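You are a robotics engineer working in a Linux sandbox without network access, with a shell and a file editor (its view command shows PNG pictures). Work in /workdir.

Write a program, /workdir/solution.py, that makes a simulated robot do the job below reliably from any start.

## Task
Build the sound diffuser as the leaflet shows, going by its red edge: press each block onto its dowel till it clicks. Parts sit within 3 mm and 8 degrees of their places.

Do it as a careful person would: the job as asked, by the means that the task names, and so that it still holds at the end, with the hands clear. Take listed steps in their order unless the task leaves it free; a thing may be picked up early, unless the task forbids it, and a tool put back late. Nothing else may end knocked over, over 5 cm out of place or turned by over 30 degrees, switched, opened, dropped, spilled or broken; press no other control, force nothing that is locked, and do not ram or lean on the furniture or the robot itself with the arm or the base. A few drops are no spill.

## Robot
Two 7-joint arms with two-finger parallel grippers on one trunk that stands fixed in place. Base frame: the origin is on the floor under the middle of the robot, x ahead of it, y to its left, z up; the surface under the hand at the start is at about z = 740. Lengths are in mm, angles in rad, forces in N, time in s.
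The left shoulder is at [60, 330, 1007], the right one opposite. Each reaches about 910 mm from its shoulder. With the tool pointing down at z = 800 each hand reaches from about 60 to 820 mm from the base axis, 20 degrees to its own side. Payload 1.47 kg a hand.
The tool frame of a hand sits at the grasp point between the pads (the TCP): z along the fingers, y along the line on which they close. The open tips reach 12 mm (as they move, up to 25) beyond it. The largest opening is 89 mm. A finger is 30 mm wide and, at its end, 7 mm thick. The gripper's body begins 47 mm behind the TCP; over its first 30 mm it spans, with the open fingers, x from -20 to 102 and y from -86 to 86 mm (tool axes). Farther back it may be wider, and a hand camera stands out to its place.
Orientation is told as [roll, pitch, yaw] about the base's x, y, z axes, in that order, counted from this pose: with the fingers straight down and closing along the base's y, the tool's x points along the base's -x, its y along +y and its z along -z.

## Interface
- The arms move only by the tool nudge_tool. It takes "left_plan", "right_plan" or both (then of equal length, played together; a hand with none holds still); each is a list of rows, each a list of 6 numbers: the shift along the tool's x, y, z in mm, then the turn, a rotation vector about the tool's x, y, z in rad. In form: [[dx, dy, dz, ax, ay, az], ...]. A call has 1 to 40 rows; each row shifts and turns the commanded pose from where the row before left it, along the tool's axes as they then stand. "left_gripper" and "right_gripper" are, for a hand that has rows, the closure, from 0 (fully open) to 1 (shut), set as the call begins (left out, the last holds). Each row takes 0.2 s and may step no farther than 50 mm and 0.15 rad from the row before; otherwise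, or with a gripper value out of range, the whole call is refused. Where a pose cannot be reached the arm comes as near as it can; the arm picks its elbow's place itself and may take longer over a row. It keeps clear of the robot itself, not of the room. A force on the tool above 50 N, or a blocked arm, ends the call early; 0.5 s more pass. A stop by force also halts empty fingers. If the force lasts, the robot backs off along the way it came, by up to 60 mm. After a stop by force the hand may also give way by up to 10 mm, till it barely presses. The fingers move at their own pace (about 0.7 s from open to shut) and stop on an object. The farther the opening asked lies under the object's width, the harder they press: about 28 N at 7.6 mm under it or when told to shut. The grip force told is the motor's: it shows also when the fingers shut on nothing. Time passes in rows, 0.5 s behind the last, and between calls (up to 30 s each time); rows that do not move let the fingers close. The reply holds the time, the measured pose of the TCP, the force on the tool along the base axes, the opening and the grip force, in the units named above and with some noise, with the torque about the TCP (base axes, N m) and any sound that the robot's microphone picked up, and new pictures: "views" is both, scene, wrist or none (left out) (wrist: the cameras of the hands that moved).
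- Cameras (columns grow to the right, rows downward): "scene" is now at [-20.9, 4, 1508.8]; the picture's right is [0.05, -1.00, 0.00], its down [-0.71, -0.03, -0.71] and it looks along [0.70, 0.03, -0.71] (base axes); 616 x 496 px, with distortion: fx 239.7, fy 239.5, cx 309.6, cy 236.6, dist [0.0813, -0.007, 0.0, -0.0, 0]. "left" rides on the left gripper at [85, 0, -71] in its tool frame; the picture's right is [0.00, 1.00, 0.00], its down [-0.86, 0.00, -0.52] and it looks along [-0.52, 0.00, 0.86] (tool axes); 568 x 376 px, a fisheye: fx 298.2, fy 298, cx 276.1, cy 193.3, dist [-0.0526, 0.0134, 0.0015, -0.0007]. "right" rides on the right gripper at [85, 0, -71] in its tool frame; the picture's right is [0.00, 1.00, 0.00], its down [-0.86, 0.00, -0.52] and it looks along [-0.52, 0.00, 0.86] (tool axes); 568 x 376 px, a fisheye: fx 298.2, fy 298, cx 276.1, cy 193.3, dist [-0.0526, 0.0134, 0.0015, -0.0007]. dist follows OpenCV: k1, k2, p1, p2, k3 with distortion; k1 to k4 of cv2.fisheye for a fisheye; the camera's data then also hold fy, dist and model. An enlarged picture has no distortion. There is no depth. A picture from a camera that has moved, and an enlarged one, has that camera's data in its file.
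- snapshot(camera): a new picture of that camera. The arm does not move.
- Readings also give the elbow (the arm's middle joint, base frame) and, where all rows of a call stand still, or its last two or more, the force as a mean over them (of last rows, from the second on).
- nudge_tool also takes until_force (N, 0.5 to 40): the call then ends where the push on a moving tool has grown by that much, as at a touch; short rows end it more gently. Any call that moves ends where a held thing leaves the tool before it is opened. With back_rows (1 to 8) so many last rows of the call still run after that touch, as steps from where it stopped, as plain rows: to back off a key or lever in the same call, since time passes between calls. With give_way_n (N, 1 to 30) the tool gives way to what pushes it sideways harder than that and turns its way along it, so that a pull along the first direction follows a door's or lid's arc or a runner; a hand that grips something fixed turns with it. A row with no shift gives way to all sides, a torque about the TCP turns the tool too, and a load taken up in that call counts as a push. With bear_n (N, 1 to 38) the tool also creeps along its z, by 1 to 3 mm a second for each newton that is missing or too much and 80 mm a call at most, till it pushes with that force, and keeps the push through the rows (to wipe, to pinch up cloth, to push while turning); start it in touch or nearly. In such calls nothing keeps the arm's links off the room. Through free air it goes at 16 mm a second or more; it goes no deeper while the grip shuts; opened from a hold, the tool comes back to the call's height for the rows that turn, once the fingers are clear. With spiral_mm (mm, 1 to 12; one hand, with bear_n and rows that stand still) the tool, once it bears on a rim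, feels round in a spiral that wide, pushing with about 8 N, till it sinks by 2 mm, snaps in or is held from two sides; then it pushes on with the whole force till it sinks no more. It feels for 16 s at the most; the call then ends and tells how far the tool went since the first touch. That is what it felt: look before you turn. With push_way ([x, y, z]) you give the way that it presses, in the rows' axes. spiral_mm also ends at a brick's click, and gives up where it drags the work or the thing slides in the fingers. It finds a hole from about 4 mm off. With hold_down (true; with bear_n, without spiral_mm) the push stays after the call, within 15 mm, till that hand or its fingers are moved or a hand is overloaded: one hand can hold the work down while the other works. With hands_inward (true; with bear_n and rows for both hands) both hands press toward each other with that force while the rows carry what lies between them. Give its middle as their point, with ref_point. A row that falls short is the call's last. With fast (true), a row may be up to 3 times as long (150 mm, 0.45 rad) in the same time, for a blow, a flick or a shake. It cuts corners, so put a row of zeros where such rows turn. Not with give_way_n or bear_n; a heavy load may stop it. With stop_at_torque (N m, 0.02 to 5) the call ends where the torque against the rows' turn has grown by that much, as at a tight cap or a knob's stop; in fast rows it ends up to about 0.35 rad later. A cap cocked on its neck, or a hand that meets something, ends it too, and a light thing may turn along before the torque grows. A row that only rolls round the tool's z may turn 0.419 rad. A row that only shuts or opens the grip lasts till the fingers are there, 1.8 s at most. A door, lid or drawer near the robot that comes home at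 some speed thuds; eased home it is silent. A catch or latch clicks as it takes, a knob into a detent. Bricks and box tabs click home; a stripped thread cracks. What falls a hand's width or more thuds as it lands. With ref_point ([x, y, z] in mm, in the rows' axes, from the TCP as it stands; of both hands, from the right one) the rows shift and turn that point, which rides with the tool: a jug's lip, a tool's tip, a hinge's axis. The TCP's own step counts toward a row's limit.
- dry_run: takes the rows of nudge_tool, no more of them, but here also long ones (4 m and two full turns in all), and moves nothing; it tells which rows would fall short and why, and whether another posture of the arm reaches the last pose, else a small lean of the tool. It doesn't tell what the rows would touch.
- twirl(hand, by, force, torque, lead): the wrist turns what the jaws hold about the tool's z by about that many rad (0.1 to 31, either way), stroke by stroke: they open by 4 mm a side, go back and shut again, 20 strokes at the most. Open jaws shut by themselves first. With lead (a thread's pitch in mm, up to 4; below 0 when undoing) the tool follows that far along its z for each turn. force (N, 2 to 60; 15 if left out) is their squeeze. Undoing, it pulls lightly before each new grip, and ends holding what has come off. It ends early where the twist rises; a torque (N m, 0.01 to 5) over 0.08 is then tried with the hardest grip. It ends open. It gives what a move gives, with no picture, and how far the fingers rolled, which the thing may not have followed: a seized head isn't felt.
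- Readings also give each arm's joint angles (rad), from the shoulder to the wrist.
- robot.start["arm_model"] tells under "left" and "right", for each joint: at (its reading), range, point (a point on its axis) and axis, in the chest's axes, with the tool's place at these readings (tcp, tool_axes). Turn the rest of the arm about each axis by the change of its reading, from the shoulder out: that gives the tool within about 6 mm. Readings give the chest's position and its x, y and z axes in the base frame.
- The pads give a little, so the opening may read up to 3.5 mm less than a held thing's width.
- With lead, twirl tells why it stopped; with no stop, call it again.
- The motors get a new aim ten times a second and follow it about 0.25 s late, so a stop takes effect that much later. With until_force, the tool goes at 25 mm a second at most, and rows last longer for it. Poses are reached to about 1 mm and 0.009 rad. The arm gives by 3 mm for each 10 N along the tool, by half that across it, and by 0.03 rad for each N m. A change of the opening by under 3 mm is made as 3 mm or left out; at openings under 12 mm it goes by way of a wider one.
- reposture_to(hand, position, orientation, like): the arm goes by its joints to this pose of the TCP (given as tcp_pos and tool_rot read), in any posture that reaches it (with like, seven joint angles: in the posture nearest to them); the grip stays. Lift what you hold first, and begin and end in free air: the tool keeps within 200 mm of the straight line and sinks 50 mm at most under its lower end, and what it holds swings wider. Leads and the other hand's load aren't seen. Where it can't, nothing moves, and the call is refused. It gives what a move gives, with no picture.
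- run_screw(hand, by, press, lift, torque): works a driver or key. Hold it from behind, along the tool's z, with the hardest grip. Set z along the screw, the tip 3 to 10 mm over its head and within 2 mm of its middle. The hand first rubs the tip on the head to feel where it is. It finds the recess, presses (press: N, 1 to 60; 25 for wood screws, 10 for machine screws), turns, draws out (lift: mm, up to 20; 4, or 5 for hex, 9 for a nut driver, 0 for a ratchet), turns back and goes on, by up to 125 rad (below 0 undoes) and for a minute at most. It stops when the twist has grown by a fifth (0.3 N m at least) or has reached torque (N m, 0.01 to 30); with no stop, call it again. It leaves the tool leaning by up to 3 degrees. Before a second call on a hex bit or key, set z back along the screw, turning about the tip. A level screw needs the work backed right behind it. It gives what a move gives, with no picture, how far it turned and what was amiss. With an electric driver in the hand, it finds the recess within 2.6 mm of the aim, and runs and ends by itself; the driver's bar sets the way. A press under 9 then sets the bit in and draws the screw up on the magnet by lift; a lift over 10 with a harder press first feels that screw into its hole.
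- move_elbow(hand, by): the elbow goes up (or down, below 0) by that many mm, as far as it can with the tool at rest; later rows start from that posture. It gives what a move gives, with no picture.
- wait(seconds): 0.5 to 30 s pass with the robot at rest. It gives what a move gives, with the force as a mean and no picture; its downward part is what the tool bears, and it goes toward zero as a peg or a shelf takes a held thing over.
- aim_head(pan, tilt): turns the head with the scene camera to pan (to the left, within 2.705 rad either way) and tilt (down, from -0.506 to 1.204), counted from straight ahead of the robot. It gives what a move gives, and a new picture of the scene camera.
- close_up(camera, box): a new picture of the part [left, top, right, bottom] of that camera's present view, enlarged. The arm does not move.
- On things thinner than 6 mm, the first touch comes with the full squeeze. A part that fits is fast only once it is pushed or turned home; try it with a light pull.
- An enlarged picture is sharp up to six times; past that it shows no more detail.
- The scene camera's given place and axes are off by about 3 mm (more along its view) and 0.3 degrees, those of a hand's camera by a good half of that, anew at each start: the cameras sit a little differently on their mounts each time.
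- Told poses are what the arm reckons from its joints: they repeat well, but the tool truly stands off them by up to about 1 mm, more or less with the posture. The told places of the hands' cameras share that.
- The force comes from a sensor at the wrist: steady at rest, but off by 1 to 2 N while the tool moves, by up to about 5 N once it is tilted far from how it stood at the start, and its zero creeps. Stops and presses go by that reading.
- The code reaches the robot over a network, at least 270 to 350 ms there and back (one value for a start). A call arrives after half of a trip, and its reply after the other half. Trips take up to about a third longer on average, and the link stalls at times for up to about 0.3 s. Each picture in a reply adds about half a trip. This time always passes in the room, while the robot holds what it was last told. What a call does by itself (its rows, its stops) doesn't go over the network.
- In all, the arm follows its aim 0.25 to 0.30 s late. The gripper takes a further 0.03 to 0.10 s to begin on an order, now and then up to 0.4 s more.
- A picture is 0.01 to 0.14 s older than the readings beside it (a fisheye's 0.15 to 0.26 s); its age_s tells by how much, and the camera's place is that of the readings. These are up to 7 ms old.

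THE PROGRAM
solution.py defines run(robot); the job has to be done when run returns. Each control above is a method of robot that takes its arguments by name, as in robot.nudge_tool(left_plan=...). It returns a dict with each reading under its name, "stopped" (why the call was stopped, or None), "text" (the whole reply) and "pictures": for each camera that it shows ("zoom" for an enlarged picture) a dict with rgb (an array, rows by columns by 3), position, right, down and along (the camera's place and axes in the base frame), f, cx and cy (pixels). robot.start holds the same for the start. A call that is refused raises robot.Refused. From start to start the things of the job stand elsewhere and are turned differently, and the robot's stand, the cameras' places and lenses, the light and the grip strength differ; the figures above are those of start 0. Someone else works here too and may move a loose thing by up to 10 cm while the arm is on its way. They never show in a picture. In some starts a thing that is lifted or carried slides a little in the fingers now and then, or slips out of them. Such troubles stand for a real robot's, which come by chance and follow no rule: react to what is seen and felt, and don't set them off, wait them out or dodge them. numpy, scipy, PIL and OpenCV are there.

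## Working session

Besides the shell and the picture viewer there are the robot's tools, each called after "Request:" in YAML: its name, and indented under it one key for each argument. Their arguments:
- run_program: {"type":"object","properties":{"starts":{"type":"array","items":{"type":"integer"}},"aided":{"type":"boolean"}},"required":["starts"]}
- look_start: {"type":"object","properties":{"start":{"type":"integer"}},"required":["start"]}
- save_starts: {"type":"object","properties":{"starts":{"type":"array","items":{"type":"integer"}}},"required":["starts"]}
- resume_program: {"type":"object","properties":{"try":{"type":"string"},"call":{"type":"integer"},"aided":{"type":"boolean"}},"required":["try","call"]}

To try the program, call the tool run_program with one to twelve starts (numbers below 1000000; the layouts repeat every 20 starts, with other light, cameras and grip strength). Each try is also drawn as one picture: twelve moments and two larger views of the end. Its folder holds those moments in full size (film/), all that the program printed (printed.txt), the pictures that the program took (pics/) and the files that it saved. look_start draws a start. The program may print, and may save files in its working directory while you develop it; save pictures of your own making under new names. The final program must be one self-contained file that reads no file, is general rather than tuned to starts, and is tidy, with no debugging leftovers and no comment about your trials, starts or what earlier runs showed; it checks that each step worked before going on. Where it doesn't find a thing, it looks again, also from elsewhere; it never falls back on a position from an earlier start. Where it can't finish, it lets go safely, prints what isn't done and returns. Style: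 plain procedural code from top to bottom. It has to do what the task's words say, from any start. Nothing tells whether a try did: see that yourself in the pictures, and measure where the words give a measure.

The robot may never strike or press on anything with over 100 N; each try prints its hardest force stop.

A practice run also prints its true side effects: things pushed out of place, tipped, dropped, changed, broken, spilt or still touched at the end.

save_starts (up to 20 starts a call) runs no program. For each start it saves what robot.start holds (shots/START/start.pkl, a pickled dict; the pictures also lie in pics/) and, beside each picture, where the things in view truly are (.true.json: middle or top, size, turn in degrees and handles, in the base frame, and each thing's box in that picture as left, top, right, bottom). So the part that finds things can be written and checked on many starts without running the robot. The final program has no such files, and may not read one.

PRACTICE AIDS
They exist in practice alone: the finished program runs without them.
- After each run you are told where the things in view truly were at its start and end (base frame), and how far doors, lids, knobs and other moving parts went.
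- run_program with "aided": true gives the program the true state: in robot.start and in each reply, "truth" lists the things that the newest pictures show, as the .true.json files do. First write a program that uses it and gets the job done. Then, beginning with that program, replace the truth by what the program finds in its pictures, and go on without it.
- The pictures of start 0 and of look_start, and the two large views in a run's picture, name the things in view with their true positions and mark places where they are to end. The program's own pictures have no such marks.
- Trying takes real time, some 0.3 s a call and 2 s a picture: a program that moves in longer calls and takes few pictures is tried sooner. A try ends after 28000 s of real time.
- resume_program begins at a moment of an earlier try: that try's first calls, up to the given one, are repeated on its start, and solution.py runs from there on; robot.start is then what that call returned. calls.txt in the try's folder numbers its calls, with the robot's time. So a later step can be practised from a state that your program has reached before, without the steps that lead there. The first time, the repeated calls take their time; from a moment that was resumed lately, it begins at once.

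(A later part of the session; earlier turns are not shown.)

```bash
cd /workdir && sed -n 1,420p solution.py
```

```text
"""Builds the sound diffuser: reads the leaflet, stands the blocks hole down, presses each onto its dowel.

Lengths are in mm, angles in rad. A pose is a place p and a rotation matrix R. A box is (p, R, half sizes).
A block's own z runs from its hole to its top; the panel's own y runs away from its red edge.
"""
import itertools
import re

import cv2
import numpy as np
from scipy import ndimage
from scipy.spatial.transform import Rotation

# Colours; the first four are also the kinds of block, in the order of the leaflet's steps.
CREAM, ORANGE, TEAL, BLACK, WOOD, MAT, RED, UNSEEN = range(8)
NAMES = ["short", "low", "high", "tall"]
LENGTHS = [30.0, 55.0, 80.0, 105.0]
COUNTS = [3, 4, 4, 4]
WIDTH, PITCH, DOWEL = 38.0, 39.0, 9.0
TABLE, BOARD, PANEL_TOP = 740.0, 752.0, 770.0
EYE, UP = np.eye(3), np.array([0.0, 0.0, 1.0])
DOWN = np.diag([-1.0, 1.0, -1.0])
QUARTERS = Rotation.from_rotvec(np.outer(np.arange(4) * np.pi / 2, UP)).as_matrix()
CAMERA = np.array([85.0, 0.0, -71.0])
SIDES = {"left": 1, "right": -1}
# The panel's plate and red stripe as (middle, half sizes, colour), from the middle of its top face.
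PANEL_PARTS = [(np.array([0, 0, -9.0]), np.array([107, 77.5, 9.0]), WOOD),
               (np.array([0, -67.25, 0.0]), np.array([100.55, 7.55, 0.01]), RED)]
MIDDLE_ROW = 8.5
BOARD_HALF = np.array([150.0, 370.0, 6.0])

now = {}       # the newest readings
arms = {}      # for each hand: its joints' axes, the pose last commanded and the block it holds
casts = {}     # for each camera: how warm it shows the mat
world = {}     # the board, the panel and the leaflet's place
sounds = []    # every snap and pop heard
misses = []    # the tool poses at which the fingers failed to take a block
blocks = []    # every block found: kind, p, R, whether its hole's end is known, and its cell once seated


class Trouble(Exception):
    """A step did not go as expected; the work goes on after a fresh look at the table."""


# ---------------------------------------------------------------- geometry

def turn(axis, angle=1.0):
    return Rotation.from_rotvec(np.multiply.outer(angle, np.asarray(axis, float))).as_matrix()


def turn_vector(R):
    return Rotation.from_matrix(R).as_rotvec()


def unit(v):
    return v / (np.linalg.norm(v, axis=-1, keepdims=True) + 1e-12)


def tilt_of(R):
    """The angle between a tool's z and straight down."""
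    return np.arccos(np.clip(-R[..., 2, 2], -1, 1))


def half_of(kind):
    return np.array([WIDTH, WIDTH, LENGTHS[kind]]) / 2


def box_of(block):
    return block["p"], block["R"], half_of(block["kind"])


def upright(block):
    return block["R"][2, 2] > 0.7


def placed(boxes, p, R):
    return [(p + R @ c, R @ Q, half) for c, Q, half in boxes]


def gaps(these, those):
    """The widest gap along any separating axis between each of these boxes and each of those."""
    a, A, ha = (np.array(x)[:, None] for x in zip(*these))
    b, B, hb = (np.array(x)[None] for x in zip(*those))
    A, B = np.broadcast_arrays(A.swapaxes(-1, -2), B.swapaxes(-1, -2))
    crossed = np.cross(A[:, :, :, None], B[:, :, None]).reshape(*A.shape[:2], 9, 3)
    axes = unit(np.concatenate([A, B, crossed + 1e-6 * A[:, :, :1]], axis=2))
    reach = sum((np.abs(axes @ M.swapaxes(-1, -2)) * h[:, :, None]).sum(-1) for M, h in ((A, ha), (B, hb)))
    return (np.abs((axes * (a - b)[:, :, None]).sum(-1)) - reach).max(-1)


def screened(eye, points, boxes):
    """Which of the points are hidden from the eye by one of the boxes."""
    hidden = np.zeros(len(points), bool)
    for p, R, half in boxes:
        start, way = (eye - p) @ R, (points - eye) @ R + 1e-9
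        a, b = (-half - start) / way, (half - start) / way
        enter, leave = np.minimum(a, b).max(1), np.maximum(a, b).min(1)
        hidden |= (enter < leave) & (enter > 0) & (enter < 0.995)
    return hidden


def tip_of(opening):
    """How far the finger tips reach beyond the TCP."""
    return np.sqrt(55 ** 2 - (opening / 2 - 9) ** 2) - 30


def hand_boxes(opening):
    """The hand in its tool frame: tips, pads, links and knuckles in pairs, then body, plug, wrist and camera."""
    y, z = opening / 2, tip_of(opening)
    pairs = [(15, y, y + 7, z - 9, z), (16, y, y + 14, z - 38, z - 8), (17, y - 2, y + 20, z - 54, z - 36),
             (12, y, 57 + 0.7 * y, -85, z - 52)]
    spans = [(-x, x, s * y0, s * y1, z0, z1) for x, y0, y1, z0, z1 in pairs for s in (1, -1)]
    spans += [(-22, 22, -51, 51, -80, -46), (-38, 38, -51, 51, -230, -70), (-59, -30, -28, 28, -122, -78),
              (-70, 70, -70, 70, -310, -205), (37, 95, -14, 14, -132, -88), (71, 111, -23, 23, -101, -60)]
    return [(s.mean(1), EYE, np.ptp(s, axis=1) / 2) for s in np.array(spans, float).reshape(-1, 3, 2)]


# ---------------------------------------------------------------- pictures

def project(pic, points):
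    d = np.asarray(points, float) - pic["position"]
    x, y, z = d @ pic["right"], d @ pic["down"], d @ pic["along"]
    k = pic.get("dist")
    if k is not None and pic["model"] == "fisheye":
        r = np.hypot(x, y) + 1e-9
        t = np.minimum(np.arctan2(r, z), 1.7)
        scale = t * np.polyval([k[3], k[2], k[1], k[0], 1], t * t) / r
    else:
        z = np.maximum(z, 1.0)
        scale = 1 / z if k is None else np.polyval([k[4], k[1], k[0], 1], np.minimum((x * x + y * y) / z ** 2, 4)) / z
    return np.stack([pic["cx"] + pic["f"] * x * scale, pic["cy"] + pic.get("fy", pic["f"]) * y * scale], -1)


def sample(image, spots):
    """The image at these pixel places (an array of rows by columns by 2), smoothly between pixels."""
    return cv2.remap(image, spots.astype(np.float32), None, cv2.INTER_LINEAR, borderMode=cv2.BORDER_REPLICATE)


def colours_at(pic, spots):
    u, v = np.moveaxis(np.rint(spots).astype(int), -1, 0)
    h, w = pic["colours"].shape
    inside = (u >= 0) & (u < w) & (v >= 0) & (v < h)
    return np.where(inside, pic["colours"][np.clip(v, 0, h - 1), np.clip(u, 0, w - 1)], UNSEEN)


def edge_points(half, step=4.0):
    """Points along a box's twelve edges, each with its edge's direction and the normals of its two faces."""
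    rows = []
    for k, a, b in itertools.product(range(3), (1, -1), (1, -1)):
        along, one, two = EYE[k], a * EYE[k - 1], b * EYE[k - 2]
        count = int(2 * half[k] / step)
        rows += [(half * (one + two + t * along), along, one, two) for t in (np.arange(count) * 2 + 1) / max(count, 1) - 1]
    return np.array(rows).swapaxes(0, 1)


def silhouette(pic, box):
    p, R, half = box
    corners = np.array(list(itertools.product((-1, 0, 1), repeat=3))) * half
    mask = np.zeros(pic["rgb"].shape[:2], np.uint8)
    spots = np.clip(project(pic, p + corners @ R.T), -3000, 3000)
    cv2.fillConvexPoly(mask, cv2.convexHull(np.rint(spots * 4).astype(np.int32)), 1, shift=2)
    return mask > 0


def shades(rgb):
    """Warmth, greenness and brightness of each pixel, all logarithmic."""
    r, g, b = np.moveaxis(np.log(rgb + 3), -1, 0)
    return r - b, g - (r + b) / 2, (r + g + b) / 3


def classify(pic, camera):
    """Adds each pixel's colour to the picture. The wood and the mat in a camera's first picture tell its cast."""
    pic["smooth"] = cv2.GaussianBlur(pic["rgb"].astype(np.float32), (0, 0), 0.8)
    warm, green, bright = shades(cv2.GaussianBlur(pic["smooth"], (0, 0), 0.8))
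    v, u = np.indices(warm.shape)
    unseen = (np.hypot(u - pic["cx"], v - pic["cy"]) > 0.95 * pic["f"]) & (pic.get("model") == "fisheye")
    plain = ~unseen & (np.abs(green - 0.02) < 0.09) & (bright > 3.7)
    if camera not in casts:
        tried, some = np.arange(-0.5, 0.2, 0.01), warm[plain][::5]
        support = [np.mean(np.abs(some - c) < 0.025) * np.mean(np.abs(some - c - 0.71) < 0.1) for c in tried]
        casts[camera] = tried[np.argmax(support)]
    warm = warm - casts[camera]
    wood, mat = plain & (np.abs(warm - 0.71) < 0.1), plain & (np.abs(warm) < 0.06)
    bright = bright - np.median(np.r_[bright[wood], bright[mat] + 0.5, 5.0])
    green = green - np.median(np.r_[green[wood] - 0.04, green[mat], 0.0])
    pale = np.median(np.r_[warm[wood], 0.73]) - 0.14 - 0.25 * np.maximum(bright, 0)
    rules = [(unseen, UNSEEN),
             ((green > 0.14) & (warm < -0.05) | (green > 0.27), TEAL),
             ((warm > 0.14) & (warm < 1.05) & (bright < -1.2) | (warm < 1.1) & (bright < -1.7), BLACK),
             ((green < -0.22) & (warm > 0.6), RED),
             ((warm > 0.75) & (warm - 3 * green > 0.93 - 0.1 * bright), ORANGE),
             (warm < 0.14, MAT),
             ((warm < 0.41) & (bright < -0.4), BLACK),
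             (warm < pale, CREAM)]
    pic["colours"] = np.select(*map(list, zip(*rules)), WOOD).astype(np.uint8)
    return pic


def edge_marks(pic, parts, p, R, others, span):
    """Finds the model's visible edges in the picture within span mm: model points, normals, offsets, weights."""
    marks = []
    others = list(others) + [(p + R @ middle, R, half - 0.3) for middle, half, _ in parts if half[2] > 1 and len(parts) > 2]
    for middle, half, colour in parts:
        points, along, one, two = edge_points(half)
        points = points + middle
        P = p + points @ R.T
        sight = unit(pic["position"] - P)
        face_one, face_two = ((n @ R.T * sight).sum(1) for n in (one, two))
        spots = project(pic, P)
        inner = np.minimum(face_one, face_two) > 0
        keep = np.where(inner, np.minimum(face_one, face_two) > 0.12, np.maximum(face_one, face_two) > 0)
        keep &= (colours_at(pic, spots) != UNSEEN) & ~screened(pic["position"], P, others)
        if not keep.any():
            continue
        outward = np.where((face_one < face_two)[:, None], one, two)
        points, P, spots, inner, along, outward = (x[keep] for x in (points, P, spots, inner, along, outward))
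        tangent = unit(project(pic, P + along @ R.T) - spots)
        normal = tangent[:, ::-1] * [1, -1]
        normal *= np.where((normal * (project(pic, P + outward @ R.T) - spots)).sum(1) < 0, -1, 1)[:, None]
        scale = pic["f"] / np.linalg.norm(P - pic["position"], axis=1).mean()
        reach = max(2.5, span * scale)
        steps = np.arange(-int(reach) - 4, int(reach) + 5)
        lines = spots[:, None] + steps[None, :, None] * normal[:, None]
        profile = np.mean([sample(pic["smooth"], lines + t * scale * tangent[:, None]) for t in (-1.5, -0.7, 0, 0.7, 1.5)], 0)
        slope = np.linalg.norm(np.gradient(profile, axis=1), axis=2)
        seen = colours_at(pic, lines)
        inside, outside = np.roll(seen == colour, 3, 1), np.roll(seen == colour, -3, 1)
        likely = (0.15 + inside) * np.where(inner[:, None], 0.15 + outside, 1.15 - 0.6 * outside)
        peak = (slope >= np.roll(slope, 1, 1)) & (slope >= np.roll(slope, -1, 1)) & (np.abs(steps) <= reach)
        peak &= (np.roll(seen, 2, 1) != UNSEEN) & (np.roll(seen, -2, 1) != UNSEEN)
        merit = peak * likely * np.sqrt(slope) * np.exp(-0.7 * (steps / reach) ** 2)
        rows, best = np.arange(len(P)), np.clip(merit.argmax(1), 1, len(steps) - 2)
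        before, top, after = (slope[rows, best + k] for k in (-1, 0, 1))
        offset = steps[best] + np.clip(0.5 * (before - after) / np.minimum(before - 2 * top + after, -1e-6), -0.5, 0.5)
        weight = (merit[rows, best] > 0) * np.minimum(likely[rows, best], 1) * np.clip((top - 1) / 6, 0, 1)
        marks.append(np.c_[points, normal, (spots * normal).sum(1) + offset, weight, np.full(len(P), scale), ~inner])
    return np.vstack(marks) if marks else np.zeros((0, 9))


def fit(pics, parts, p, R, others, doubt, spans=(7, 4, 2, 1.2), axes=EYE):
    """Moves a model onto its edges in the pictures. doubt is how far its pose may be off along and about the axes.

    Returns the pose and the share of its outline that then lies on edges."""
    def pose_at(x):
        return p + axes @ x[:3], turn(axes @ x[3:]) @ R

    def errors(x):
        q, Q = pose_at(x)
        return np.concatenate([(project(pic, q + m[:, :3] @ Q.T) * m[:, 3:5]).sum(1) - m[:, 5]
                               for pic, m in zip(pics, marks)])

    x, doubt, nudge = np.zeros(6), np.array(doubt, float) + 1e-6, np.diag([0.1] * 3 + [0.002] * 3)
    for span in spans:
        marks = [edge_marks(pic, parts, *pose_at(x), others, span) for pic in pics]
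        weight, scale, outer = np.vstack(marks)[:, 6:].T
        if outer.sum() < 12:
            return p, R, 0.0
        miss, step = errors(x), np.zeros(6)
        J = np.array([(errors(x + d) - miss) / d.sum() for d in nudge]).T
        for width in (0.6, 0.4, 0.25, 0.25):
            noise = np.maximum(width * span * scale, 0.6)
            w = weight / (1 + ((miss + J @ step) / noise) ** 2) ** 2 / np.maximum(scale, 1) ** 2
            step = -np.linalg.solve(J.T * w @ J + np.diag(doubt ** -2), J.T @ (w * miss) + x / doubt ** 2)
        x = x + step
    on_edge = (np.abs(errors(x)) < np.maximum(1.2 * scale, 1.3)) & (weight > 0.1)
    return *pose_at(x), on_edge[outer > 0].mean()


def block_parts(kind):
    return [(np.zeros(3), half_of(kind), kind)]


# ---------------------------------------------------------------- finding things

def ground(xs, ys, z):
    x, y = np.meshgrid(xs, ys, indexing="ij")
    return np.stack([x, y, np.full(x.shape, float(z))], -1)


def patches(mask, bridge=1):
    """The patches of a mask as arrays of (column, row), the largest first; gaps narrower than bridge don't part them."""
    numbers = cv2.connectedComponents(cv2.dilate(mask.astype(np.uint8), np.ones((bridge, bridge), np.uint8)))[1] * mask
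    sizes = np.bincount(numbers.ravel())[1:]
    return [np.argwhere(numbers == n + 1)[:, ::-1] for n in np.argsort(-sizes)[:8]]


def long_box(spots):
    """The middle, direction, length and width of the smallest rectangle round these spots."""
    middle, size, angle = cv2.minAreaRect(spots.astype(np.float32))
    return np.array(middle), np.radians(angle + 90 * (size[0] < size[1])), max(size), min(size)


def seen_on_level(pics, colour, z):
    """A map of the level z in steps of 2 mm: where most pictures show this colour, and each step's place."""
    places = ground(np.arange(250, 950, 2.0), np.arange(-650, 650, 2.0), z)
    seen = np.array([colours_at(pic, project(pic, places)) for pic in pics])
    mask = (seen == colour).sum(0) * 2 >= np.maximum((seen != UNSEEN).sum(0), 1)
    return cv2.medianBlur(mask.astype(np.uint8), 3), places


def find_board(pics):
    """The box of the work board, by its mat."""
    mask, places = seen_on_level(pics, MAT, BOARD)
    share = cv2.blur(mask.astype(np.float32), (int(BOARD_HALF[1]) - 9, int(BOARD_HALF[0]) - 9))
    if share.max() < 0.3:
        return None
    return places[share > share.max() - 0.002].mean(0) - BOARD_HALF[2] * UP, EYE, BOARD_HALF


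def find_panel(pics, parts=PANEL_PARTS):
    """The panel's pose, by its red stripe and then by its edges."""
    best = (None, None, 0.4)
    mask, places = seen_on_level(pics, RED, PANEL_TOP)
    for patch in patches(mask > 0, 30):
        middle, angle, length, width = long_box(places[patch[:, 1], patch[:, 0], :2])
        if 150 < length < 230 and width < 35:
            for R in turn(UP, [angle, angle + np.pi]):
                p = np.r_[middle, PANEL_TOP] - R @ PANEL_PARTS[1][0]
                best = max(best, fit(pics, parts, p, R, [], [10, 10, 0, 0, 0, 0.1], (12, 7, 4, 2)), key=lambda f: f[2])
    return None if best[0] is None else best[:2]


def fixtures():
    """The boxes of the table, the board and the panel."""
    p, R = world["panel"]
    return [(np.array([650, 0, TABLE - 50]), EYE, np.array([600, 900, 50])), world["board"],
            (p + R @ PANEL_PARTS[0][0], R, PANEL_PARTS[0][1])]


def inside_board(p):
    """How far a place lies within the board's edge."""
    middle, _, half = world["board"]
    return (half - np.abs(p - middle))[..., :2].min(-1)


def resting(kind, place, floor, yaw, lying):
    """The pose of a block that stands or lies at this place; lying, its own z points along the yaw."""
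    R = turn(UP, yaw) @ (turn(EYE[1], np.pi / 2) if lying else EYE)
    return np.r_[place, floor + (WIDTH if lying else LENGTHS[kind]) / 2], R


def search_area(step, behind):
    """Steps along x and y over the table up to the board's far edge, or behind it."""
    middle, _, half = world["board"]
    span = middle[0] + half[0] + np.array([-40, 145]) if behind else (250, middle[0] + half[0] + 25)
    return np.arange(*span, step), middle[1] + np.arange(-half[1] - 120, half[1] + 120, step)


def guesses(pics, kinds, behind):
    """Rough poses of blocks that stand or lie flat, from where all the pictures agree on a block's colour."""
    step, levels = 3.0, np.arange(BOARD + 4, BOARD + 105, 10.0)
    xs, ys = search_area(step, behind)
    seen = np.array([[colours_at(pic, project(pic, ground(xs, ys, z))) for z in levels] for pic in pics], np.uint8)
    views, against = np.maximum((seen != UNSEEN).sum(0), 2), ((seen >= WOOD) & (seen != UNSEEN)).sum(0)
    u, v = np.meshgrid(*[np.arange(-20, 21) * step] * 2, indexing="ij")
    found = []
    for kind, lying in itertools.product(kinds, (False, True)):
        length, height = (LENGTHS[kind], WIDTH) if lying else (WIDTH, LENGTHS[kind])
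        shaded = 1.3 * (seen == WOOD).sum(0) if kind == CREAM else 0
        votes = ((seen == kind).sum(0) - 1.5 * against + shaded) / views
        votes = votes[levels < BOARD + height - 2].mean(0).astype(np.float32)
        yaws, scores = np.arange(0, np.pi if lying else np.pi / 2, np.pi / 18), []
        for yaw in yaws:
            outside = np.maximum(np.abs(u * np.cos(yaw) + v * np.sin(yaw)) - length / 2,
                                 np.abs(v * np.cos(yaw) - u * np.sin(yaw)) - WIDTH / 2)
            body, ring = np.clip(0.5 - outside / step, 0, 1), np.abs(outside - 7) < 4
            spill = cv2.filter2D(np.maximum(votes, 0), -1, ring / ring.sum())
            scores.append(cv2.filter2D(votes, -1, body / body.sum()) - 0.3 * spill)
        best, turned = np.max(scores, 0), np.argmax(scores, 0)
        for _ in range(COUNTS[kind] + 4):
            i, j = np.unravel_index(best.argmax(), best.shape)
            if best[i, j] < 0.05:
                break
            within = inside_board(np.array([xs[i], ys[j], 0]))
            for floor in [BOARD] * int(within > -20) + [TABLE] * int(within < 0):
                found.append((kind, *resting(kind, [xs[i], ys[j]], floor, yaws[turned[i, j]], lying)))
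            cv2.circle(best, (int(j), int(i)), int(26 / step), -1.0, -1)
    return found


def lit_part(box, kind):
    """The part of a block that surely shows its colour: of a cream one only the top, as its shaded sides look like wood."""
    p, R, half = box
    top = EYE[np.abs(R[2]).argmax()] * (kind == CREAM)
    return p + R @ (top * np.sign(R[2]) * half), R, half * (1 - top)


def strays(pics, kind, solids, behind):
    """Rough poses in any turn and at any height, for a block that has fallen onto other things."""
    step = 5.0
    places = np.stack([ground(*search_area(step, behind), z) for z in np.arange(TABLE + 3, TABLE + 200, step)], 2)
    seen = np.array([colours_at(pic, project(pic, places)) for pic in pics], np.uint8)
    ceiling = TABLE + 330 - np.linalg.norm(places - world["panel"][0], axis=-1).clip(0, 240)
    likely = ((seen == kind).sum(0) > 1) & (places[..., 2] < ceiling)
    free = np.array([~screened(pic["position"], places[likely], solids) for pic in pics]) & (seen[:, likely] != UNSEEN)
    votes = np.full(likely.shape, -1.0)
    votes[likely] = (free * np.where(seen[:, likely] == kind, 1, -1)).sum(0) / np.maximum(free.sum(0), 3)
    dense, turns = ndimage.uniform_filter(np.maximum(votes, 0), 5), Rotation.random(400, random_state=0).as_matrix()
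    lattice, found = np.array(list(itertools.product(np.linspace(-0.85, 0.85, 4), repeat=3))), []
    for _ in range(3):
        if dense.max() < 0.15:
            break
        away = np.linalg.norm(places - places.reshape(-1, 3)[dense.argmax()], axis=-1)
        middles, poses = np.argwhere(away < 20 + LENGTHS[kind] / 5), []
        for R in turns:
            p, _, half = lit_part((np.zeros(3), R, half_of(kind)), kind)
            spots = middles[:, None] + (p + (lattice * half) @ R.T) / step
            scores = ndimage.map_coordinates(votes, np.moveaxis(spots, -1, 0), order=0, cval=-1).mean(-1)
            poses.append((scores.max(), places[tuple(middles[scores.argmax()])], R))
        found += [pose[1:] for pose in sorted(poses, key=lambda pose: -pose[0])[:12] if pose[0] > 0.2]
        dense[away < 45] = 0
    return found


def footprint(pics, block):
    """The pixels that a block would fill in the pictures: their numbers, their colours and their areas at the block."""
    found, first = [], 0
    for pic in pics:
        lit = silhouette(pic, lit_part(box_of(block), block["kind"]))
        numbers = np.flatnonzero(silhouette(pic, box_of(block)) & ((pic["colours"] != WOOD) | lit))
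```

Request:
run_program:
  starts: [101,102,103,104,105,106,107,108,109,110]

```text
start 101: the program ran to its end; ended at 1286 s after 765 calls; force stops 0; side effects: none; picture: runs/031_start101/film.png
truly, at the start (base frame, mm): diffuser backing panel middle [617.0, -94.0, 765.0], turned -91.0 degrees; tall diffuser block middle [816.0, 76.0, 771.0], turned -1.0 degrees; tall diffuser block middle [738.0, -178.0, 771.0], turned -94.0 degrees; tall diffuser block middle [813.0, 162.0, 771.0], turned -6.0 degrees; tall diffuser block middle [756.0, -328.0, 804.0], turned -91.0 degrees; high diffuser block middle [686.0, 65.0, 792.0], turned -91.0 degrees; high diffuser block middle [687.0, -239.0, 771.0], turned 155.0 degrees; high diffuser block middle [687.0, 137.0, 792.0], turned -91.0 degrees; high diffuser block middle [693.0, -329.0, 771.0], turned -15.0 degrees; low diffuser block middle [636.0, -398.0, 771.0], turned -1.0 degrees; low diffuser block middle [673.0, 241.0, 771.0], turned 26.0 degrees; low diffuser block middle [611.0, 66.0, 779.0], turned -91.0 degrees; low diffuser block middle [607.0, -254.0, 779.0], turned -91.0 degrees; short diffuser block middle [573.0, 159.0, 767.0], turned 127.0 degrees; short diffuser block middle [600.0, -339.0, 767.0], turned -124.0 degrees; short diffuser block middle [570.0, 252.0, 767.0], turned 43.0 degrees
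truly, at the end (base frame, mm): diffuser backing panel middle [619.0, -94.0, 765.0], turned -91.0 degrees; tall diffuser block middle [627.0, -94.0, 823.0], turned 179.0 degrees; tall diffuser block middle [665.0, -172.0, 823.0], turned 89.0 degrees; tall diffuser block middle [588.0, -132.0, 823.0], turned 89.0 degrees; tall diffuser block middle [667.0, -55.0, 823.0], turned -91.0 degrees; high diffuser block middle [589.0, -15.0, 810.0], turned -91.0 degrees; high diffuser block middle [626.0, -172.0, 810.0], turned 89.0 degrees; high diffuser block middle [667.0, -16.0, 810.0], turned -91.0 degrees; high diffuser block middle [666.0, -133.0, 810.0], turned 89.0 degrees; low diffuser block middle [589.0, -54.0, 798.0], turned -91.0 degrees; low diffuser block middle [587.0, -171.0, 798.0], turned 179.0 degrees; low diffuser block middle [628.0, -16.0, 798.0], turned -91.0 degrees; low diffuser block middle [666.0, -94.0, 798.0], turned -91.0 degrees; short diffuser block middle [628.0, -55.0, 785.0], turned 179.0 degrees; short diffuser block middle [588.0, -93.0, 785.0], turned -91.0 degrees; short diffuser block middle [627.0, -133.0, 785.0], turned -1.0 degrees
Looking again: a block slipped out of the fingers
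Looking again: the block is not seen in the fingers
All 15 blocks have clicked onto their dowels.

start 102: the program ran to its end; ended at 1289 s after 738 calls; force stops 0; side effects: none; picture: runs/031_start102/film.png
truly, at the start (base frame, mm): diffuser backing panel middle [616.0, -100.0, 765.0], turned -90.0 degrees; tall diffuser block middle [820.0, 18.0, 771.0], turned 11.0 degrees; tall diffuser block middle [790.0, -265.0, 771.0], turned 81.0 degrees; tall diffuser block middle [782.0, 112.0, 771.0], turned -92.0 degrees; tall diffuser block middle [779.0, -351.0, 771.0], turned -73.0 degrees; high diffuser block middle [703.0, 68.0, 771.0], turned -69.0 degrees; high diffuser block middle [703.0, -271.0, 771.0], turned -90.0 degrees; high diffuser block middle [684.0, 132.0, 792.0], turned -90.0 degrees; high diffuser block middle [684.0, -332.0, 792.0], turned -90.0 degrees; low diffuser block middle [678.0, -449.0, 771.0], turned 156.0 degrees; low diffuser block middle [684.0, 204.0, 779.0], turned -90.0 degrees; low diffuser block middle [609.0, 60.0, 779.0], turned -90.0 degrees; low diffuser block middle [609.0, -260.0, 779.0], turned -90.0 degrees; short diffuser block middle [589.0, 123.0, 767.0], turned 81.0 degrees; short diffuser block middle [597.0, -384.0, 767.0], turned -99.0 degrees; short diffuser block middle [631.0, 264.0, 767.0], turned -131.0 degrees
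truly, at the end (base frame, mm): diffuser backing panel middle [618.0, -101.0, 765.0], turned -90.0 degrees; tall diffuser block middle [587.0, -140.0, 823.0], turned -90.0 degrees; tall diffuser block middle [665.0, -62.0, 823.0], turned -90.0 degrees; tall diffuser block middle [626.0, -101.0, 823.0], turned 90.0 degrees; tall diffuser block middle [665.0, -179.0, 823.0], turned -90.0 degrees; high diffuser block middle [626.0, -179.0, 810.0], turned 0.0 degrees; high diffuser block middle [665.0, -140.0, 810.0], turned -90.0 degrees; high diffuser block middle [587.0, -23.0, 810.0], turned -90.0 degrees; high diffuser block middle [665.0, -23.0, 810.0], turned -90.0 degrees; low diffuser block middle [587.0, -179.0, 798.0], turned -90.0 degrees; low diffuser block middle [587.0, -62.0, 798.0], turned 0.0 degrees; low diffuser block middle [626.0, -23.0, 798.0], turned -89.0 degrees; low diffuser block middle [665.0, -101.0, 798.0], turned -90.0 degrees; short diffuser block middle [587.0, -101.0, 785.0], turned 90.0 degrees; short diffuser block middle [626.0, -62.0, 785.0], turned -90.0 degrees
Looking again: the right hand was stopped: stopped in row 3 (right hand): the held thing left the tool; the commanded pose is now the measured one
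Looking again: the right hand was stopped: stopped in row 3 (right hand): the held thing left the tool; the commanded pose is now the measured one
All 15 blocks have clicked onto their dowels.

start 103: the program ran to its end; ended at 1673 s after 982 calls; force stops 0; side effects: none; picture: runs/031_start103/film.png
truly, at the start (base frame, mm): diffuser backing panel middle [617.0, -50.0, 765.0], turned -90.0 degrees; tall diffuser block middle [743.0, 128.0, 771.0], turned -143.0 degrees; tall diffuser block middle [785.0, -162.0, 771.0], turned 94.0 degrees; tall diffuser block middle [803.0, 200.0, 771.0], turned -14.0 degrees; tall diffuser block middle [784.0, -310.0, 771.0], turned 74.0 degrees; high diffuser block middle [674.0, 124.0, 771.0], turned 46.0 degrees; high diffuser block middle [684.0, -210.0, 792.0], turned -90.0 degrees; high diffuser block middle [683.0, 234.0, 771.0], turned -1.0 degrees; high diffuser block middle [684.0, -282.0, 792.0], turned -90.0 degrees; low diffuser block middle [697.0, -417.0, 771.0], turned -80.0 degrees; low diffuser block middle [634.0, 308.0, 771.0], turned 133.0 degrees; low diffuser block middle [595.0, 120.0, 771.0], turned 120.0 degrees; low diffuser block middle [590.0, -224.0, 771.0], turned 92.0 degrees; short diffuser block middle [609.0, 182.0, 767.0], turned -90.0 degrees; short diffuser block middle [566.0, -297.0, 767.0], turned 49.0 degrees; short diffuser block middle [551.0, 297.0, 767.0], turned 175.0 degrees
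truly, at the end (base frame, mm): diffuser backing panel middle [618.0, -49.0, 765.0], turned -90.0 degrees; tall diffuser block middle [627.0, -49.0, 823.0], turned 91.0 degrees; tall diffuser block middle [666.0, -10.0, 823.0], turned -90.0 degrees; tall diffuser block middle [588.0, -88.0, 823.0], turned -180.0 degrees; tall diffuser block middle [666.0, -127.0, 823.0], turned -90.0 degrees; high diffuser block middle [627.0, -127.0, 810.0], turned 0.0 degrees; high diffuser block middle [666.0, -88.0, 810.0], turned -91.0 degrees; high diffuser block middle [588.0, 29.0, 810.0], turned 92.0 degrees; high diffuser block middle [666.0, 29.0, 810.0], turned -90.0 degrees; low diffuser block middle [588.0, -127.0, 798.0], turned -90.0 degrees; low diffuser block middle [588.0, -10.0, 798.0], turned 0.0 degrees; low diffuser block middle [666.0, -49.0, 798.0], turned -90.0 degrees; low diffuser block middle [627.0, 29.0, 798.0], turned 91.0 degrees; short diffuser block middle [627.0, -88.0, 785.0], turned 0.0 degrees; short diffuser block middle [588.0, -49.0, 785.0], turned 90.0 degrees; short diffuser block middle [627.0, -10.0, 785.0], turned -180.0 degrees
Looking again: a block slipped out of the fingers
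Looking again: a block slipped out of the fingers
Looking again: a block did not come down on the table
All 15 blocks have clicked onto their dowels.

start 104: the program ran to its end; ended at 1164 s after 686 calls; force stops 0; side effects: none; picture: runs/031_start104/film.png
truly, at the start (base frame, mm): diffuser backing panel middle [616.0, -50.0, 765.0], turned -90.0 degrees; tall diffuser block middle [759.0, 110.0, 804.0], turned -90.0 degrees; tall diffuser block middle [759.0, -210.0, 804.0], turned -90.0 degrees; tall diffuser block middle [772.0, 197.0, 771.0], turned -72.0 degrees; tall diffuser block middle [791.0, -275.0, 771.0], turned -98.0 degrees; high diffuser block middle [682.0, 127.0, 771.0], turned -171.0 degrees; high diffuser block middle [734.0, -132.0, 771.0], turned -91.0 degrees; high diffuser block middle [684.0, 182.0, 792.0], turned -90.0 degrees; high diffuser block middle [684.0, -227.0, 771.0], turned -159.0 degrees; low diffuser block middle [742.0, -379.0, 771.0], turned 160.0 degrees; low diffuser block middle [677.0, 304.0, 771.0], turned 160.0 degrees; low diffuser block middle [572.0, 120.0, 771.0], turned 88.0 degrees; low diffuser block middle [609.0, -210.0, 779.0], turned -90.0 degrees; short diffuser block middle [563.0, 185.0, 767.0], turned 162.0 degrees; short diffuser block middle [603.0, -268.0, 767.0], turned 112.0 degrees; short diffuser block middle [533.0, 283.0, 767.0], turned -154.0 degrees
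truly, at the end (base frame, mm): diffuser backing panel middle [619.0, -50.0, 765.0], turned -90.0 degrees; tall diffuser block middle [627.0, -50.0, 823.0], turned -90.0 degrees; tall diffuser block middle [666.0, -11.0, 823.0], turned -90.0 degrees; tall diffuser block middle [588.0, -89.0, 823.0], turned 89.0 degrees; tall diffuser block middle [666.0, -128.0, 823.0], turned -90.0 degrees; high diffuser block middle [588.0, 28.0, 810.0], turned 89.0 degrees; high diffuser block middle [627.0, -128.0, 810.0], turned -91.0 degrees; high diffuser block middle [666.0, 28.0, 810.0], turned -90.0 degrees; high diffuser block middle [666.0, -89.0, 810.0], turned 0.0 degrees; low diffuser block middle [627.0, 28.0, 798.0], turned -1.0 degrees; low diffuser block middle [588.0, -128.0, 798.0], turned -90.0 degrees; low diffuser block middle [588.0, -11.0, 798.0], turned 90.0 degrees; low diffuser block middle [666.0, -50.0, 798.0], turned -90.0 degrees; short diffuser block middle [627.0, -89.0, 785.0], turned 90.0 degrees; short diffuser block middle [588.0, -50.0, 785.0], turned 180.0 degrees; short diffuser block middle [627.0, -11.0, 785.0], turned 179.0 degrees
All 15 blocks have clicked onto their dowels.

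start 105: the program ran to its end; ended at 1127 s after 656 calls; force stops 0; side effects: none; picture: runs/031_start105/film.png
truly, at the start (base frame, mm): diffuser backing panel middle [618.0, 61.0, 765.0], turned -91.0 degrees; tall diffuser block middle [763.0, 219.0, 804.0], turned -91.0 degrees; tall diffuser block middle [738.0, -112.0, 771.0], turned -98.0 degrees; tall diffuser block middle [792.0, 318.0, 771.0], turned 76.0 degrees; tall diffuser block middle [777.0, -173.0, 771.0], turned -144.0 degrees; high diffuser block middle [688.0, 220.0, 792.0], turned -91.0 degrees; high diffuser block middle [683.0, -100.0, 792.0], turned -91.0 degrees; high diffuser block middle [680.0, 319.0, 771.0], turned 45.0 degrees; high diffuser block middle [682.0, -172.0, 792.0], turned -91.0 degrees; low diffuser block middle [630.0, -257.0, 771.0], turned -69.0 degrees; low diffuser block middle [699.0, 403.0, 771.0], turned 125.0 degrees; low diffuser block middle [613.0, 221.0, 779.0], turned -91.0 degrees; low diffuser block middle [608.0, -99.0, 779.0], turned -91.0 degrees; short diffuser block middle [565.0, 287.0, 767.0], turned 167.0 degrees; short diffuser block middle [585.0, -190.0, 767.0], turned -39.0 degrees; short diffuser block middle [589.0, 366.0, 767.0], turned -25.0 degrees
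truly, at the end (base frame, mm): diffuser backing panel middle [617.0, 60.0, 765.0], turned -91.0 degrees; tall diffuser block middle [663.0, -19.0, 823.0], turned -91.0 degrees; tall diffuser block middle [625.0, 60.0, 823.0], turned -91.0 degrees; tall diffuser block middle [586.0, 21.0, 823.0], turned 89.0 degrees; tall diffuser block middle [665.0, 98.0, 823.0], turned -1.0 degrees; high diffuser block middle [665.0, 137.0, 810.0], turned -91.0 degrees; high diffuser block middle [664.0, 20.0, 810.0], turned -91.0 degrees; high diffuser block middle [587.0, 138.0, 810.0], turned 89.0 degrees; high diffuser block middle [624.0, -18.0, 810.0], turned -91.0 degrees; low diffuser block middle [587.0, 99.0, 798.0], turned -91.0 degrees; low diffuser block middle [626.0, 138.0, 798.0], turned 89.0 degrees; low diffuser block middle [664.0, 59.0, 798.0], turned -91.0 degrees; low diffuser block middle [585.0, -18.0, 798.0], turned -91.0 degrees; short diffuser block middle [626.0, 99.0, 785.0], turned 179.0 degrees; short diffuser block middle [625.0, 21.0, 785.0], turned 89.0 degrees; short diffuser block middle [586.0, 60.0, 785.0], turned -1.0 degrees
Looking again: the panel is not where it was
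All 15 blocks have clicked onto their dowels.

start 106: the program ran to its end; ended at 1576 s after 843 calls; force stops 0; side effects: none; picture: runs/031_start106/film.png
truly, at the start (base frame, mm): diffuser backing panel middle [596.0, 2.0, 765.0], turned -25.0 degrees; tall diffuser block middle [762.0, 167.0, 804.0], turned -90.0 degrees; tall diffuser block middle [792.0, -152.0, 771.0], turned -94.0 degrees; tall diffuser block middle [789.0, 275.0, 771.0], turned -92.0 degrees; tall diffuser block middle [759.0, -225.0, 804.0], turned -90.0 degrees; high diffuser block middle [655.0, 173.0, 771.0], turned 178.0 degrees; high diffuser block middle [674.0, -171.0, 771.0], turned -6.0 degrees; high diffuser block middle [688.0, 239.0, 792.0], turned -90.0 degrees; high diffuser block middle [684.0, -225.0, 792.0], turned -90.0 degrees; low diffuser block middle [624.0, -314.0, 771.0], turned 83.0 degrees; low diffuser block middle [718.0, 326.0, 771.0], turned -176.0 degrees; low diffuser block middle [566.0, 175.0, 771.0], turned -158.0 degrees; low diffuser block middle [609.0, -152.0, 779.0], turned -90.0 degrees; short diffuser block middle [577.0, 294.0, 767.0], turned 70.0 degrees; short diffuser block middle [581.0, -244.0, 767.0], turned 16.0 degrees; short diffuser block middle [592.0, 368.0, 767.0], turned -78.0 degrees
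truly, at the end (base frame, mm): diffuser backing panel middle [598.0, 2.0, 765.0], turned -26.0 degrees; tall diffuser block middle [620.0, -43.0, 823.0], turned -116.0 degrees; tall diffuser block middle [583.0, 61.0, 823.0], turned 64.0 degrees; tall diffuser block middle [601.0, 9.0, 823.0], turned 64.0 degrees; tall diffuser block middle [689.0, 11.0, 823.0], turned -26.0 degrees; high diffuser block middle [514.0, 8.0, 810.0], turned -26.0 degrees; high diffuser block middle [548.0, 78.0, 810.0], turned -26.0 degrees; high diffuser block middle [653.0, 28.0, 810.0], turned -116.0 degrees; high diffuser block middle [672.0, -24.0, 810.0], turned -26.0 degrees; low diffuser block middle [531.0, 43.0, 798.0], turned -26.0 degrees; low diffuser block middle [549.0, -9.0, 798.0], turned 154.0 degrees; low diffuser block middle [618.0, 45.0, 798.0], turned -25.0 degrees; low diffuser block middle [655.0, -59.0, 798.0], turned -26.0 degrees; short diffuser block middle [585.0, -26.0, 785.0], turned 65.0 degrees; short diffuser block middle [566.0, 26.0, 785.0], turned -26.0 degrees; short diffuser block middle [637.0, -7.0, 785.0], turned -115.0 degrees
Looking again: a low block is not where it was
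Looking again: the left hand was stopped: stopped in row 3 (left hand): the held thing left the tool; the commanded pose is now the measured one
Looking again: the left hand was stopped: stopped in row 3 (left hand): the held thing left the tool; the commanded pose is now the measured one
All 15 blocks have clicked onto their dowels.

start 107: the program ran to its end; ended at 2107 s after 1225 calls; force stops 0; side effects: none; picture: runs/031_start107/film.png
truly, at the start (base frame, mm): diffuser backing panel middle [618.0, 8.0, 765.0], turned -90.0 degrees; tall diffuser block middle [803.0, 162.0, 771.0], turned -19.0 degrees; tall diffuser block middle [786.0, -124.0, 771.0], turned -96.0 degrees; tall diffuser block middle [793.0, 252.0, 771.0], turned -74.0 degrees; tall diffuser block middle [761.0, -224.0, 804.0], turned -90.0 degrees; high diffuser block middle [685.0, 168.0, 792.0], turned -90.0 degrees; high diffuser block middle [685.0, -152.0, 792.0], turned -90.0 degrees; high diffuser block middle [687.0, 220.0, 771.0], turned 172.0 degrees; high diffuser block middle [674.0, -236.0, 771.0], turned 11.0 degrees; low diffuser block middle [667.0, -361.0, 771.0], turned -68.0 degrees; low diffuser block middle [638.0, 367.0, 771.0], turned 42.0 degrees; low diffuser block middle [583.0, 158.0, 771.0], turned -150.0 degrees; low diffuser block middle [614.0, -202.0, 771.0], turned 134.0 degrees; short diffuser block middle [606.0, 223.0, 767.0], turned -9.0 degrees; short diffuser block middle [603.0, -274.0, 767.0], turned -138.0 degrees; short diffuser block middle [572.0, 301.0, 767.0], turned -18.0 degrees
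truly, at the end (base frame, mm): diffuser backing panel middle [620.0, 8.0, 765.0], turned -90.0 degrees; tall diffuser block middle [668.0, -70.0, 823.0], turned 0.0 degrees; tall diffuser block middle [590.0, -31.0, 823.0], turned 89.0 degrees; tall diffuser block middle [629.0, 8.0, 823.0], turned 90.0 degrees; tall diffuser block middle [668.0, 47.0, 823.0], turned -90.0 degrees; high diffuser block middle [668.0, 86.0, 810.0], turned -90.0 degrees; high diffuser block middle [668.0, -31.0, 810.0], turned -90.0 degrees; high diffuser block middle [629.0, -70.0, 810.0], turned 0.0 degrees; high diffuser block middle [590.0, 86.0, 810.0], turned 180.0 degrees; low diffuser block middle [629.0, 86.0, 798.0], turned 90.0 degrees; low diffuser block middle [668.0, 8.0, 798.0], turned -91.0 degrees; low diffuser block middle [590.0, -70.0, 798.0], turned -90.0 degrees; low diffuser block middle [590.0, 47.0, 798.0], turned 90.0 degrees; short diffuser block middle [590.0, 8.0, 785.0], turned 90.0 degrees; short diffuser block middle [629.0, 47.0, 785.0], turned -180.0 degrees; short diffuser block middle [629.0, -31.0, 785.0], turned 0.0 degrees
Looking again: the left hand was stopped: stopped in row 3 (left hand): the held thing left the tool; the commanded pose is now the measured one
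Looking again: a block slipped out of the fingers
Looking again: a block slipped out of the fingers
Looking again: the left hand was stopped: stopped in row 3 (left hand): the held thing left the tool; the commanded pose is now the measured one
Looking again: the right hand was stopped: stopped in row 3 (right hand): the held thing left the tool; the commanded pose is now the measured one
Looking again: a block slipped out of the fingers
All 15 blocks have clicked onto their dowels.

start 108: the program ran to its end; ended at 1227 s after 733 calls; force stops 0; side effects: none; picture: runs/031_start108/film.png
truly, at the start (base frame, mm): diffuser backing panel middle [608.0, -141.0, 765.0], turned -89.0 degrees; tall diffuser block middle [800.0, -56.0, 771.0], turned 31.0 degrees; tall diffuser block middle [731.0, -193.0, 771.0], turned -99.0 degrees; tall diffuser block middle [734.0, 52.0, 771.0], turned -117.0 degrees; tall diffuser block middle [756.0, -370.0, 804.0], turned -89.0 degrees; high diffuser block middle [671.0, 21.0, 792.0], turned -89.0 degrees; high diffuser block middle [687.0, -301.0, 771.0], turned 148.0 degrees; high diffuser block middle [651.0, 78.0, 771.0], turned 160.0 degrees; high diffuser block middle [681.0, -371.0, 792.0], turned -89.0 degrees; low diffuser block middle [652.0, -458.0, 771.0], turned 162.0 degrees; low diffuser block middle [681.0, 151.0, 771.0], turned 96.0 degrees; low diffuser block middle [566.0, 5.0, 771.0], turned 76.0 degrees; low diffuser block middle [604.0, -301.0, 779.0], turned -89.0 degrees; short diffuser block middle [581.0, 66.0, 767.0], turned 105.0 degrees; short diffuser block middle [606.0, -373.0, 767.0], turned -89.0 degrees; short diffuser block middle [598.0, 188.0, 767.0],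 turned 93.0 degrees
truly, at the end (base frame, mm): diffuser backing panel middle [609.0, -141.0, 765.0], turned -89.0 degrees; tall diffuser block middle [618.0, -141.0, 823.0], turned 1.0 degrees; tall diffuser block middle [656.0, -101.0, 823.0], turned -89.0 degrees; tall diffuser block middle [580.0, -181.0, 823.0], turned -88.0 degrees; tall diffuser block middle [659.0, -218.0, 823.0], turned -89.0 degrees; high diffuser block middle [658.0, -179.0, 810.0], turned -89.0 degrees; high diffuser block middle [620.0, -219.0, 810.0], turned -89.0 degrees; high diffuser block middle [577.0, -64.0, 810.0], turned 2.0 degrees; high diffuser block middle [655.0, -62.0, 810.0], turned -88.0 degrees; low diffuser block middle [581.0, -220.0, 798.0], turned -89.0 degrees; low diffuser block middle [578.0, -103.0, 798.0], turned 91.0 degrees; low diffuser block middle [616.0, -63.0, 798.0], turned 91.0 degrees; low diffuser block middle [657.0, -140.0, 798.0], turned -89.0 degrees; short diffuser block middle [617.0, -102.0, 785.0], turned -88.0 degrees; short diffuser block middle [579.0, -142.0, 785.0], turned 92.0 degrees
All 15 blocks have clicked onto their dowels.

start 109: the program ran to its end; ended at 1170 s after 653 calls; force stops 0; side effects: none; picture: runs/031_start109/film.png
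truly, at the start (base frame, mm): diffuser backing panel middle [647.0, -88.0, 765.0], turned -91.0 degrees; tall diffuser block middle [824.0, 116.0, 771.0], turned -43.0 degrees; tall diffuser block middle [777.0, -223.0, 771.0], turned 55.0 degrees; tall diffuser block middle [823.0, 184.0, 771.0], turned 82.0 degrees; tall diffuser block middle [786.0, -323.0, 804.0], turned -91.0 degrees; high diffuser block middle [724.0, 85.0, 771.0], turned -18.0 degrees; high diffuser block middle [712.0, -249.0, 792.0], turned -91.0 degrees; high diffuser block middle [718.0, 143.0, 792.0], turned -91.0 degrees; high diffuser block middle [711.0, -321.0, 792.0], turned -91.0 degrees; low diffuser block middle [759.0, -388.0, 771.0], turned -125.0 degrees; low diffuser block middle [732.0, 268.0, 771.0], turned 163.0 degrees; low diffuser block middle [626.0, 83.0, 771.0], turned -6.0 degrees; low diffuser block middle [637.0, -248.0, 779.0], turned -91.0 degrees; short diffuser block middle [650.0, 156.0, 767.0], turned -42.0 degrees; short diffuser block middle [636.0, -320.0, 767.0], turned -91.0 degrees; short diffuser block middle [587.0, 255.0, 767.0], turned -114.0 degrees
truly, at the end (base frame, mm): diffuser backing panel middle [647.0, -90.0, 765.0], turned -92.0 degrees; tall diffuser block middle [615.0, -128.0, 823.0], turned -2.0 degrees; tall diffuser block middle [655.0, -90.0, 823.0], turned -92.0 degrees; tall diffuser block middle [692.0, -169.0, 823.0], turned -2.0 degrees; tall diffuser block middle [695.0, -52.0, 823.0], turned -92.0 degrees; high diffuser block middle [653.0, -168.0, 810.0], turned -1.0 degrees; high diffuser block middle [697.0, -13.0, 810.0], turned -92.0 degrees; high diffuser block middle [619.0, -11.0, 810.0], turned -92.0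 degrees; high diffuser block middle [693.0, -130.0, 810.0], turned -92.0 degrees; low diffuser block middle [658.0, -12.0, 798.0], turned -92.0 degrees; low diffuser block middle [614.0, -167.0, 798.0], turned -1.0 degrees; low diffuser block middle [617.0, -50.0, 798.0], turned -92.0 degrees; short diffuser block middle [656.0, -51.0, 785.0], turned -2.0 degrees; short diffuser block middle [654.0, -129.0, 785.0], turned -93.0 degrees; short diffuser block middle [616.0, -89.0, 785.0], turned -91.0 degrees
All 15 blocks have clicked onto their dowels.

start 110: the program ran to its end; ended at 1963 s after 1054 calls; force stops 0; side effects: none; picture: runs/031_start110/film.png
truly, at the start (base frame, mm): diffuser backing panel middle [595.0, -36.0, 765.0], turned -89.0 degrees; tall diffuser block middle [801.0, 45.0, 771.0], turned -2.0 degrees; tall diffuser block middle [722.0, -140.0, 771.0], turned -108.0 degrees; tall diffuser block middle [756.0, 228.0, 771.0], turned -20.0 degrees; tall diffuser block middle [770.0, -242.0, 771.0], turned -84.0 degrees; high diffuser block middle [661.0, 125.0, 792.0], turned -89.0 degrees; high diffuser block middle [664.0, -185.0, 771.0], turned 93.0 degrees; high diffuser block middle [660.0, 197.0, 792.0], turned -89.0 degrees; high diffuser block middle [648.0, -280.0, 771.0], turned 57.0 degrees; low diffuser block middle [696.0, -372.0, 771.0], turned 145.0 degrees; low diffuser block middle [699.0, 276.0, 771.0], turned -178.0 degrees; low diffuser block middle [560.0, 127.0, 771.0], turned 36.0 degrees; low diffuser block middle [560.0, -190.0, 771.0], turned 64.0 degrees; short diffuser block middle [585.0, 196.0, 767.0], turned -89.0 degrees; short diffuser block middle [571.0, -270.0, 767.0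], turned 83.0 degrees; short diffuser block middle [597.0, 278.0, 767.0], turned -126.0 degrees
truly, at the end (base frame, mm): diffuser backing panel middle [595.0, -36.0, 765.0], turned -89.0 degrees; tall diffuser block middle [565.0, -76.0, 823.0], turned 90.0 degrees; tall diffuser block middle [644.0, -114.0, 823.0], turned -89.0 degrees; tall diffuser block middle [604.0, -36.0, 823.0], turned 90.0 degrees; tall diffuser block middle [642.0, 3.0, 823.0], turned -89.0 degrees; high diffuser block middle [643.0, -75.0, 810.0], turned -89.0 degrees; high diffuser block middle [564.0, 41.0, 810.0], turned 91.0 degrees; high diffuser block middle [642.0, 42.0, 810.0], turned -90.0 degrees; high diffuser block middle [605.0, -114.0, 810.0], turned -89.0 degrees; low diffuser block middle [643.0, -36.0, 798.0], turned -89.0 degrees; low diffuser block middle [566.0, -115.0, 798.0], turned 90.0 degrees; low diffuser block middle [603.0, 42.0, 798.0], turned 91.0 degrees; low diffuser block middle [564.0, 2.0, 798.0], turned 1.0 degrees; short diffuser block middle [565.0, -37.0, 785.0], turned -179.0 degrees; short diffuser block middle [604.0, -75.0, 785.0], turned 0.0 degrees; short diffuser block middle [603.0, 3.0, 785.0], turned -90.0 degrees
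Looking again: a block slipped out of the fingers
Looking again: the left hand was stopped: stopped in row 3 (left hand): the held thing left the tool; the commanded pose is now the measured one
Looking again: a block slipped out of the fingers
Looking again: the right hand was stopped: stopped in row 3 (right hand): the held thing left the tool; the commanded pose is now the measured one
All 15 blocks have clicked onto their dowels.
```

```bash
cd /workdir && ls runs/031_start102 runs/031_start102/film && ls dev | head -80
```

```text
runs/031_start102:
calls.txt
film
film.png
pics
printed.txt
solution.py

runs/031_start102/film:
00_0s.png
01_52s.png
02_89s.png
03_149s.png
04_235s.png
05_324s.png
06_489s.png
07_637s.png
08_747s.png
09_900s.png
10_1053s.png
11_1289s.png
acc.pkl
base.py
build.sh
bundle.py
bundle2.py
col.pkl
col.py
col2.py
col3.py
crop.py
drv_behind.py
drv_end.py
drv_leaf.py
drv_skew.py
ds.py
e1.py
ed.py
final_030.py
grip.py
grips_012_start21.pkl
grips_012_start29.pkl
io_.py
lay0.pkl
lay21.pkl
lay22.pkl
lay24.pkl
lay26.pkl
lay29.pkl
lay30.pkl
lay32.pkl
lay33.pkl
lay38.pkl
lg.sh
lint.py
m.png
mc1.txt
mkres.py
mont.py
o0.txt
o1.txt
pan.py
parts
parts_020
parts_021
parts_026
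parts_028
parts_029
parts_030
rp.py
s1.txt
s2.txt
show.py
sol.py
sol_new.py
sol_old.py
stuck1.pkl
sv.py
t1.py
t_all.py
t_behind.py
t_census.py
t_drop.py
t_eq.py
t_grip.py
t_hole.py
t_legs.py
t_mc.py
t_plan.py
t_reach.py
t_rf.py
t_rf2.py
t_sim.py
t_skew.py
t_stats.py
t_sv.py
t_sw.py
t_way.py
tile.py
vis.py
```

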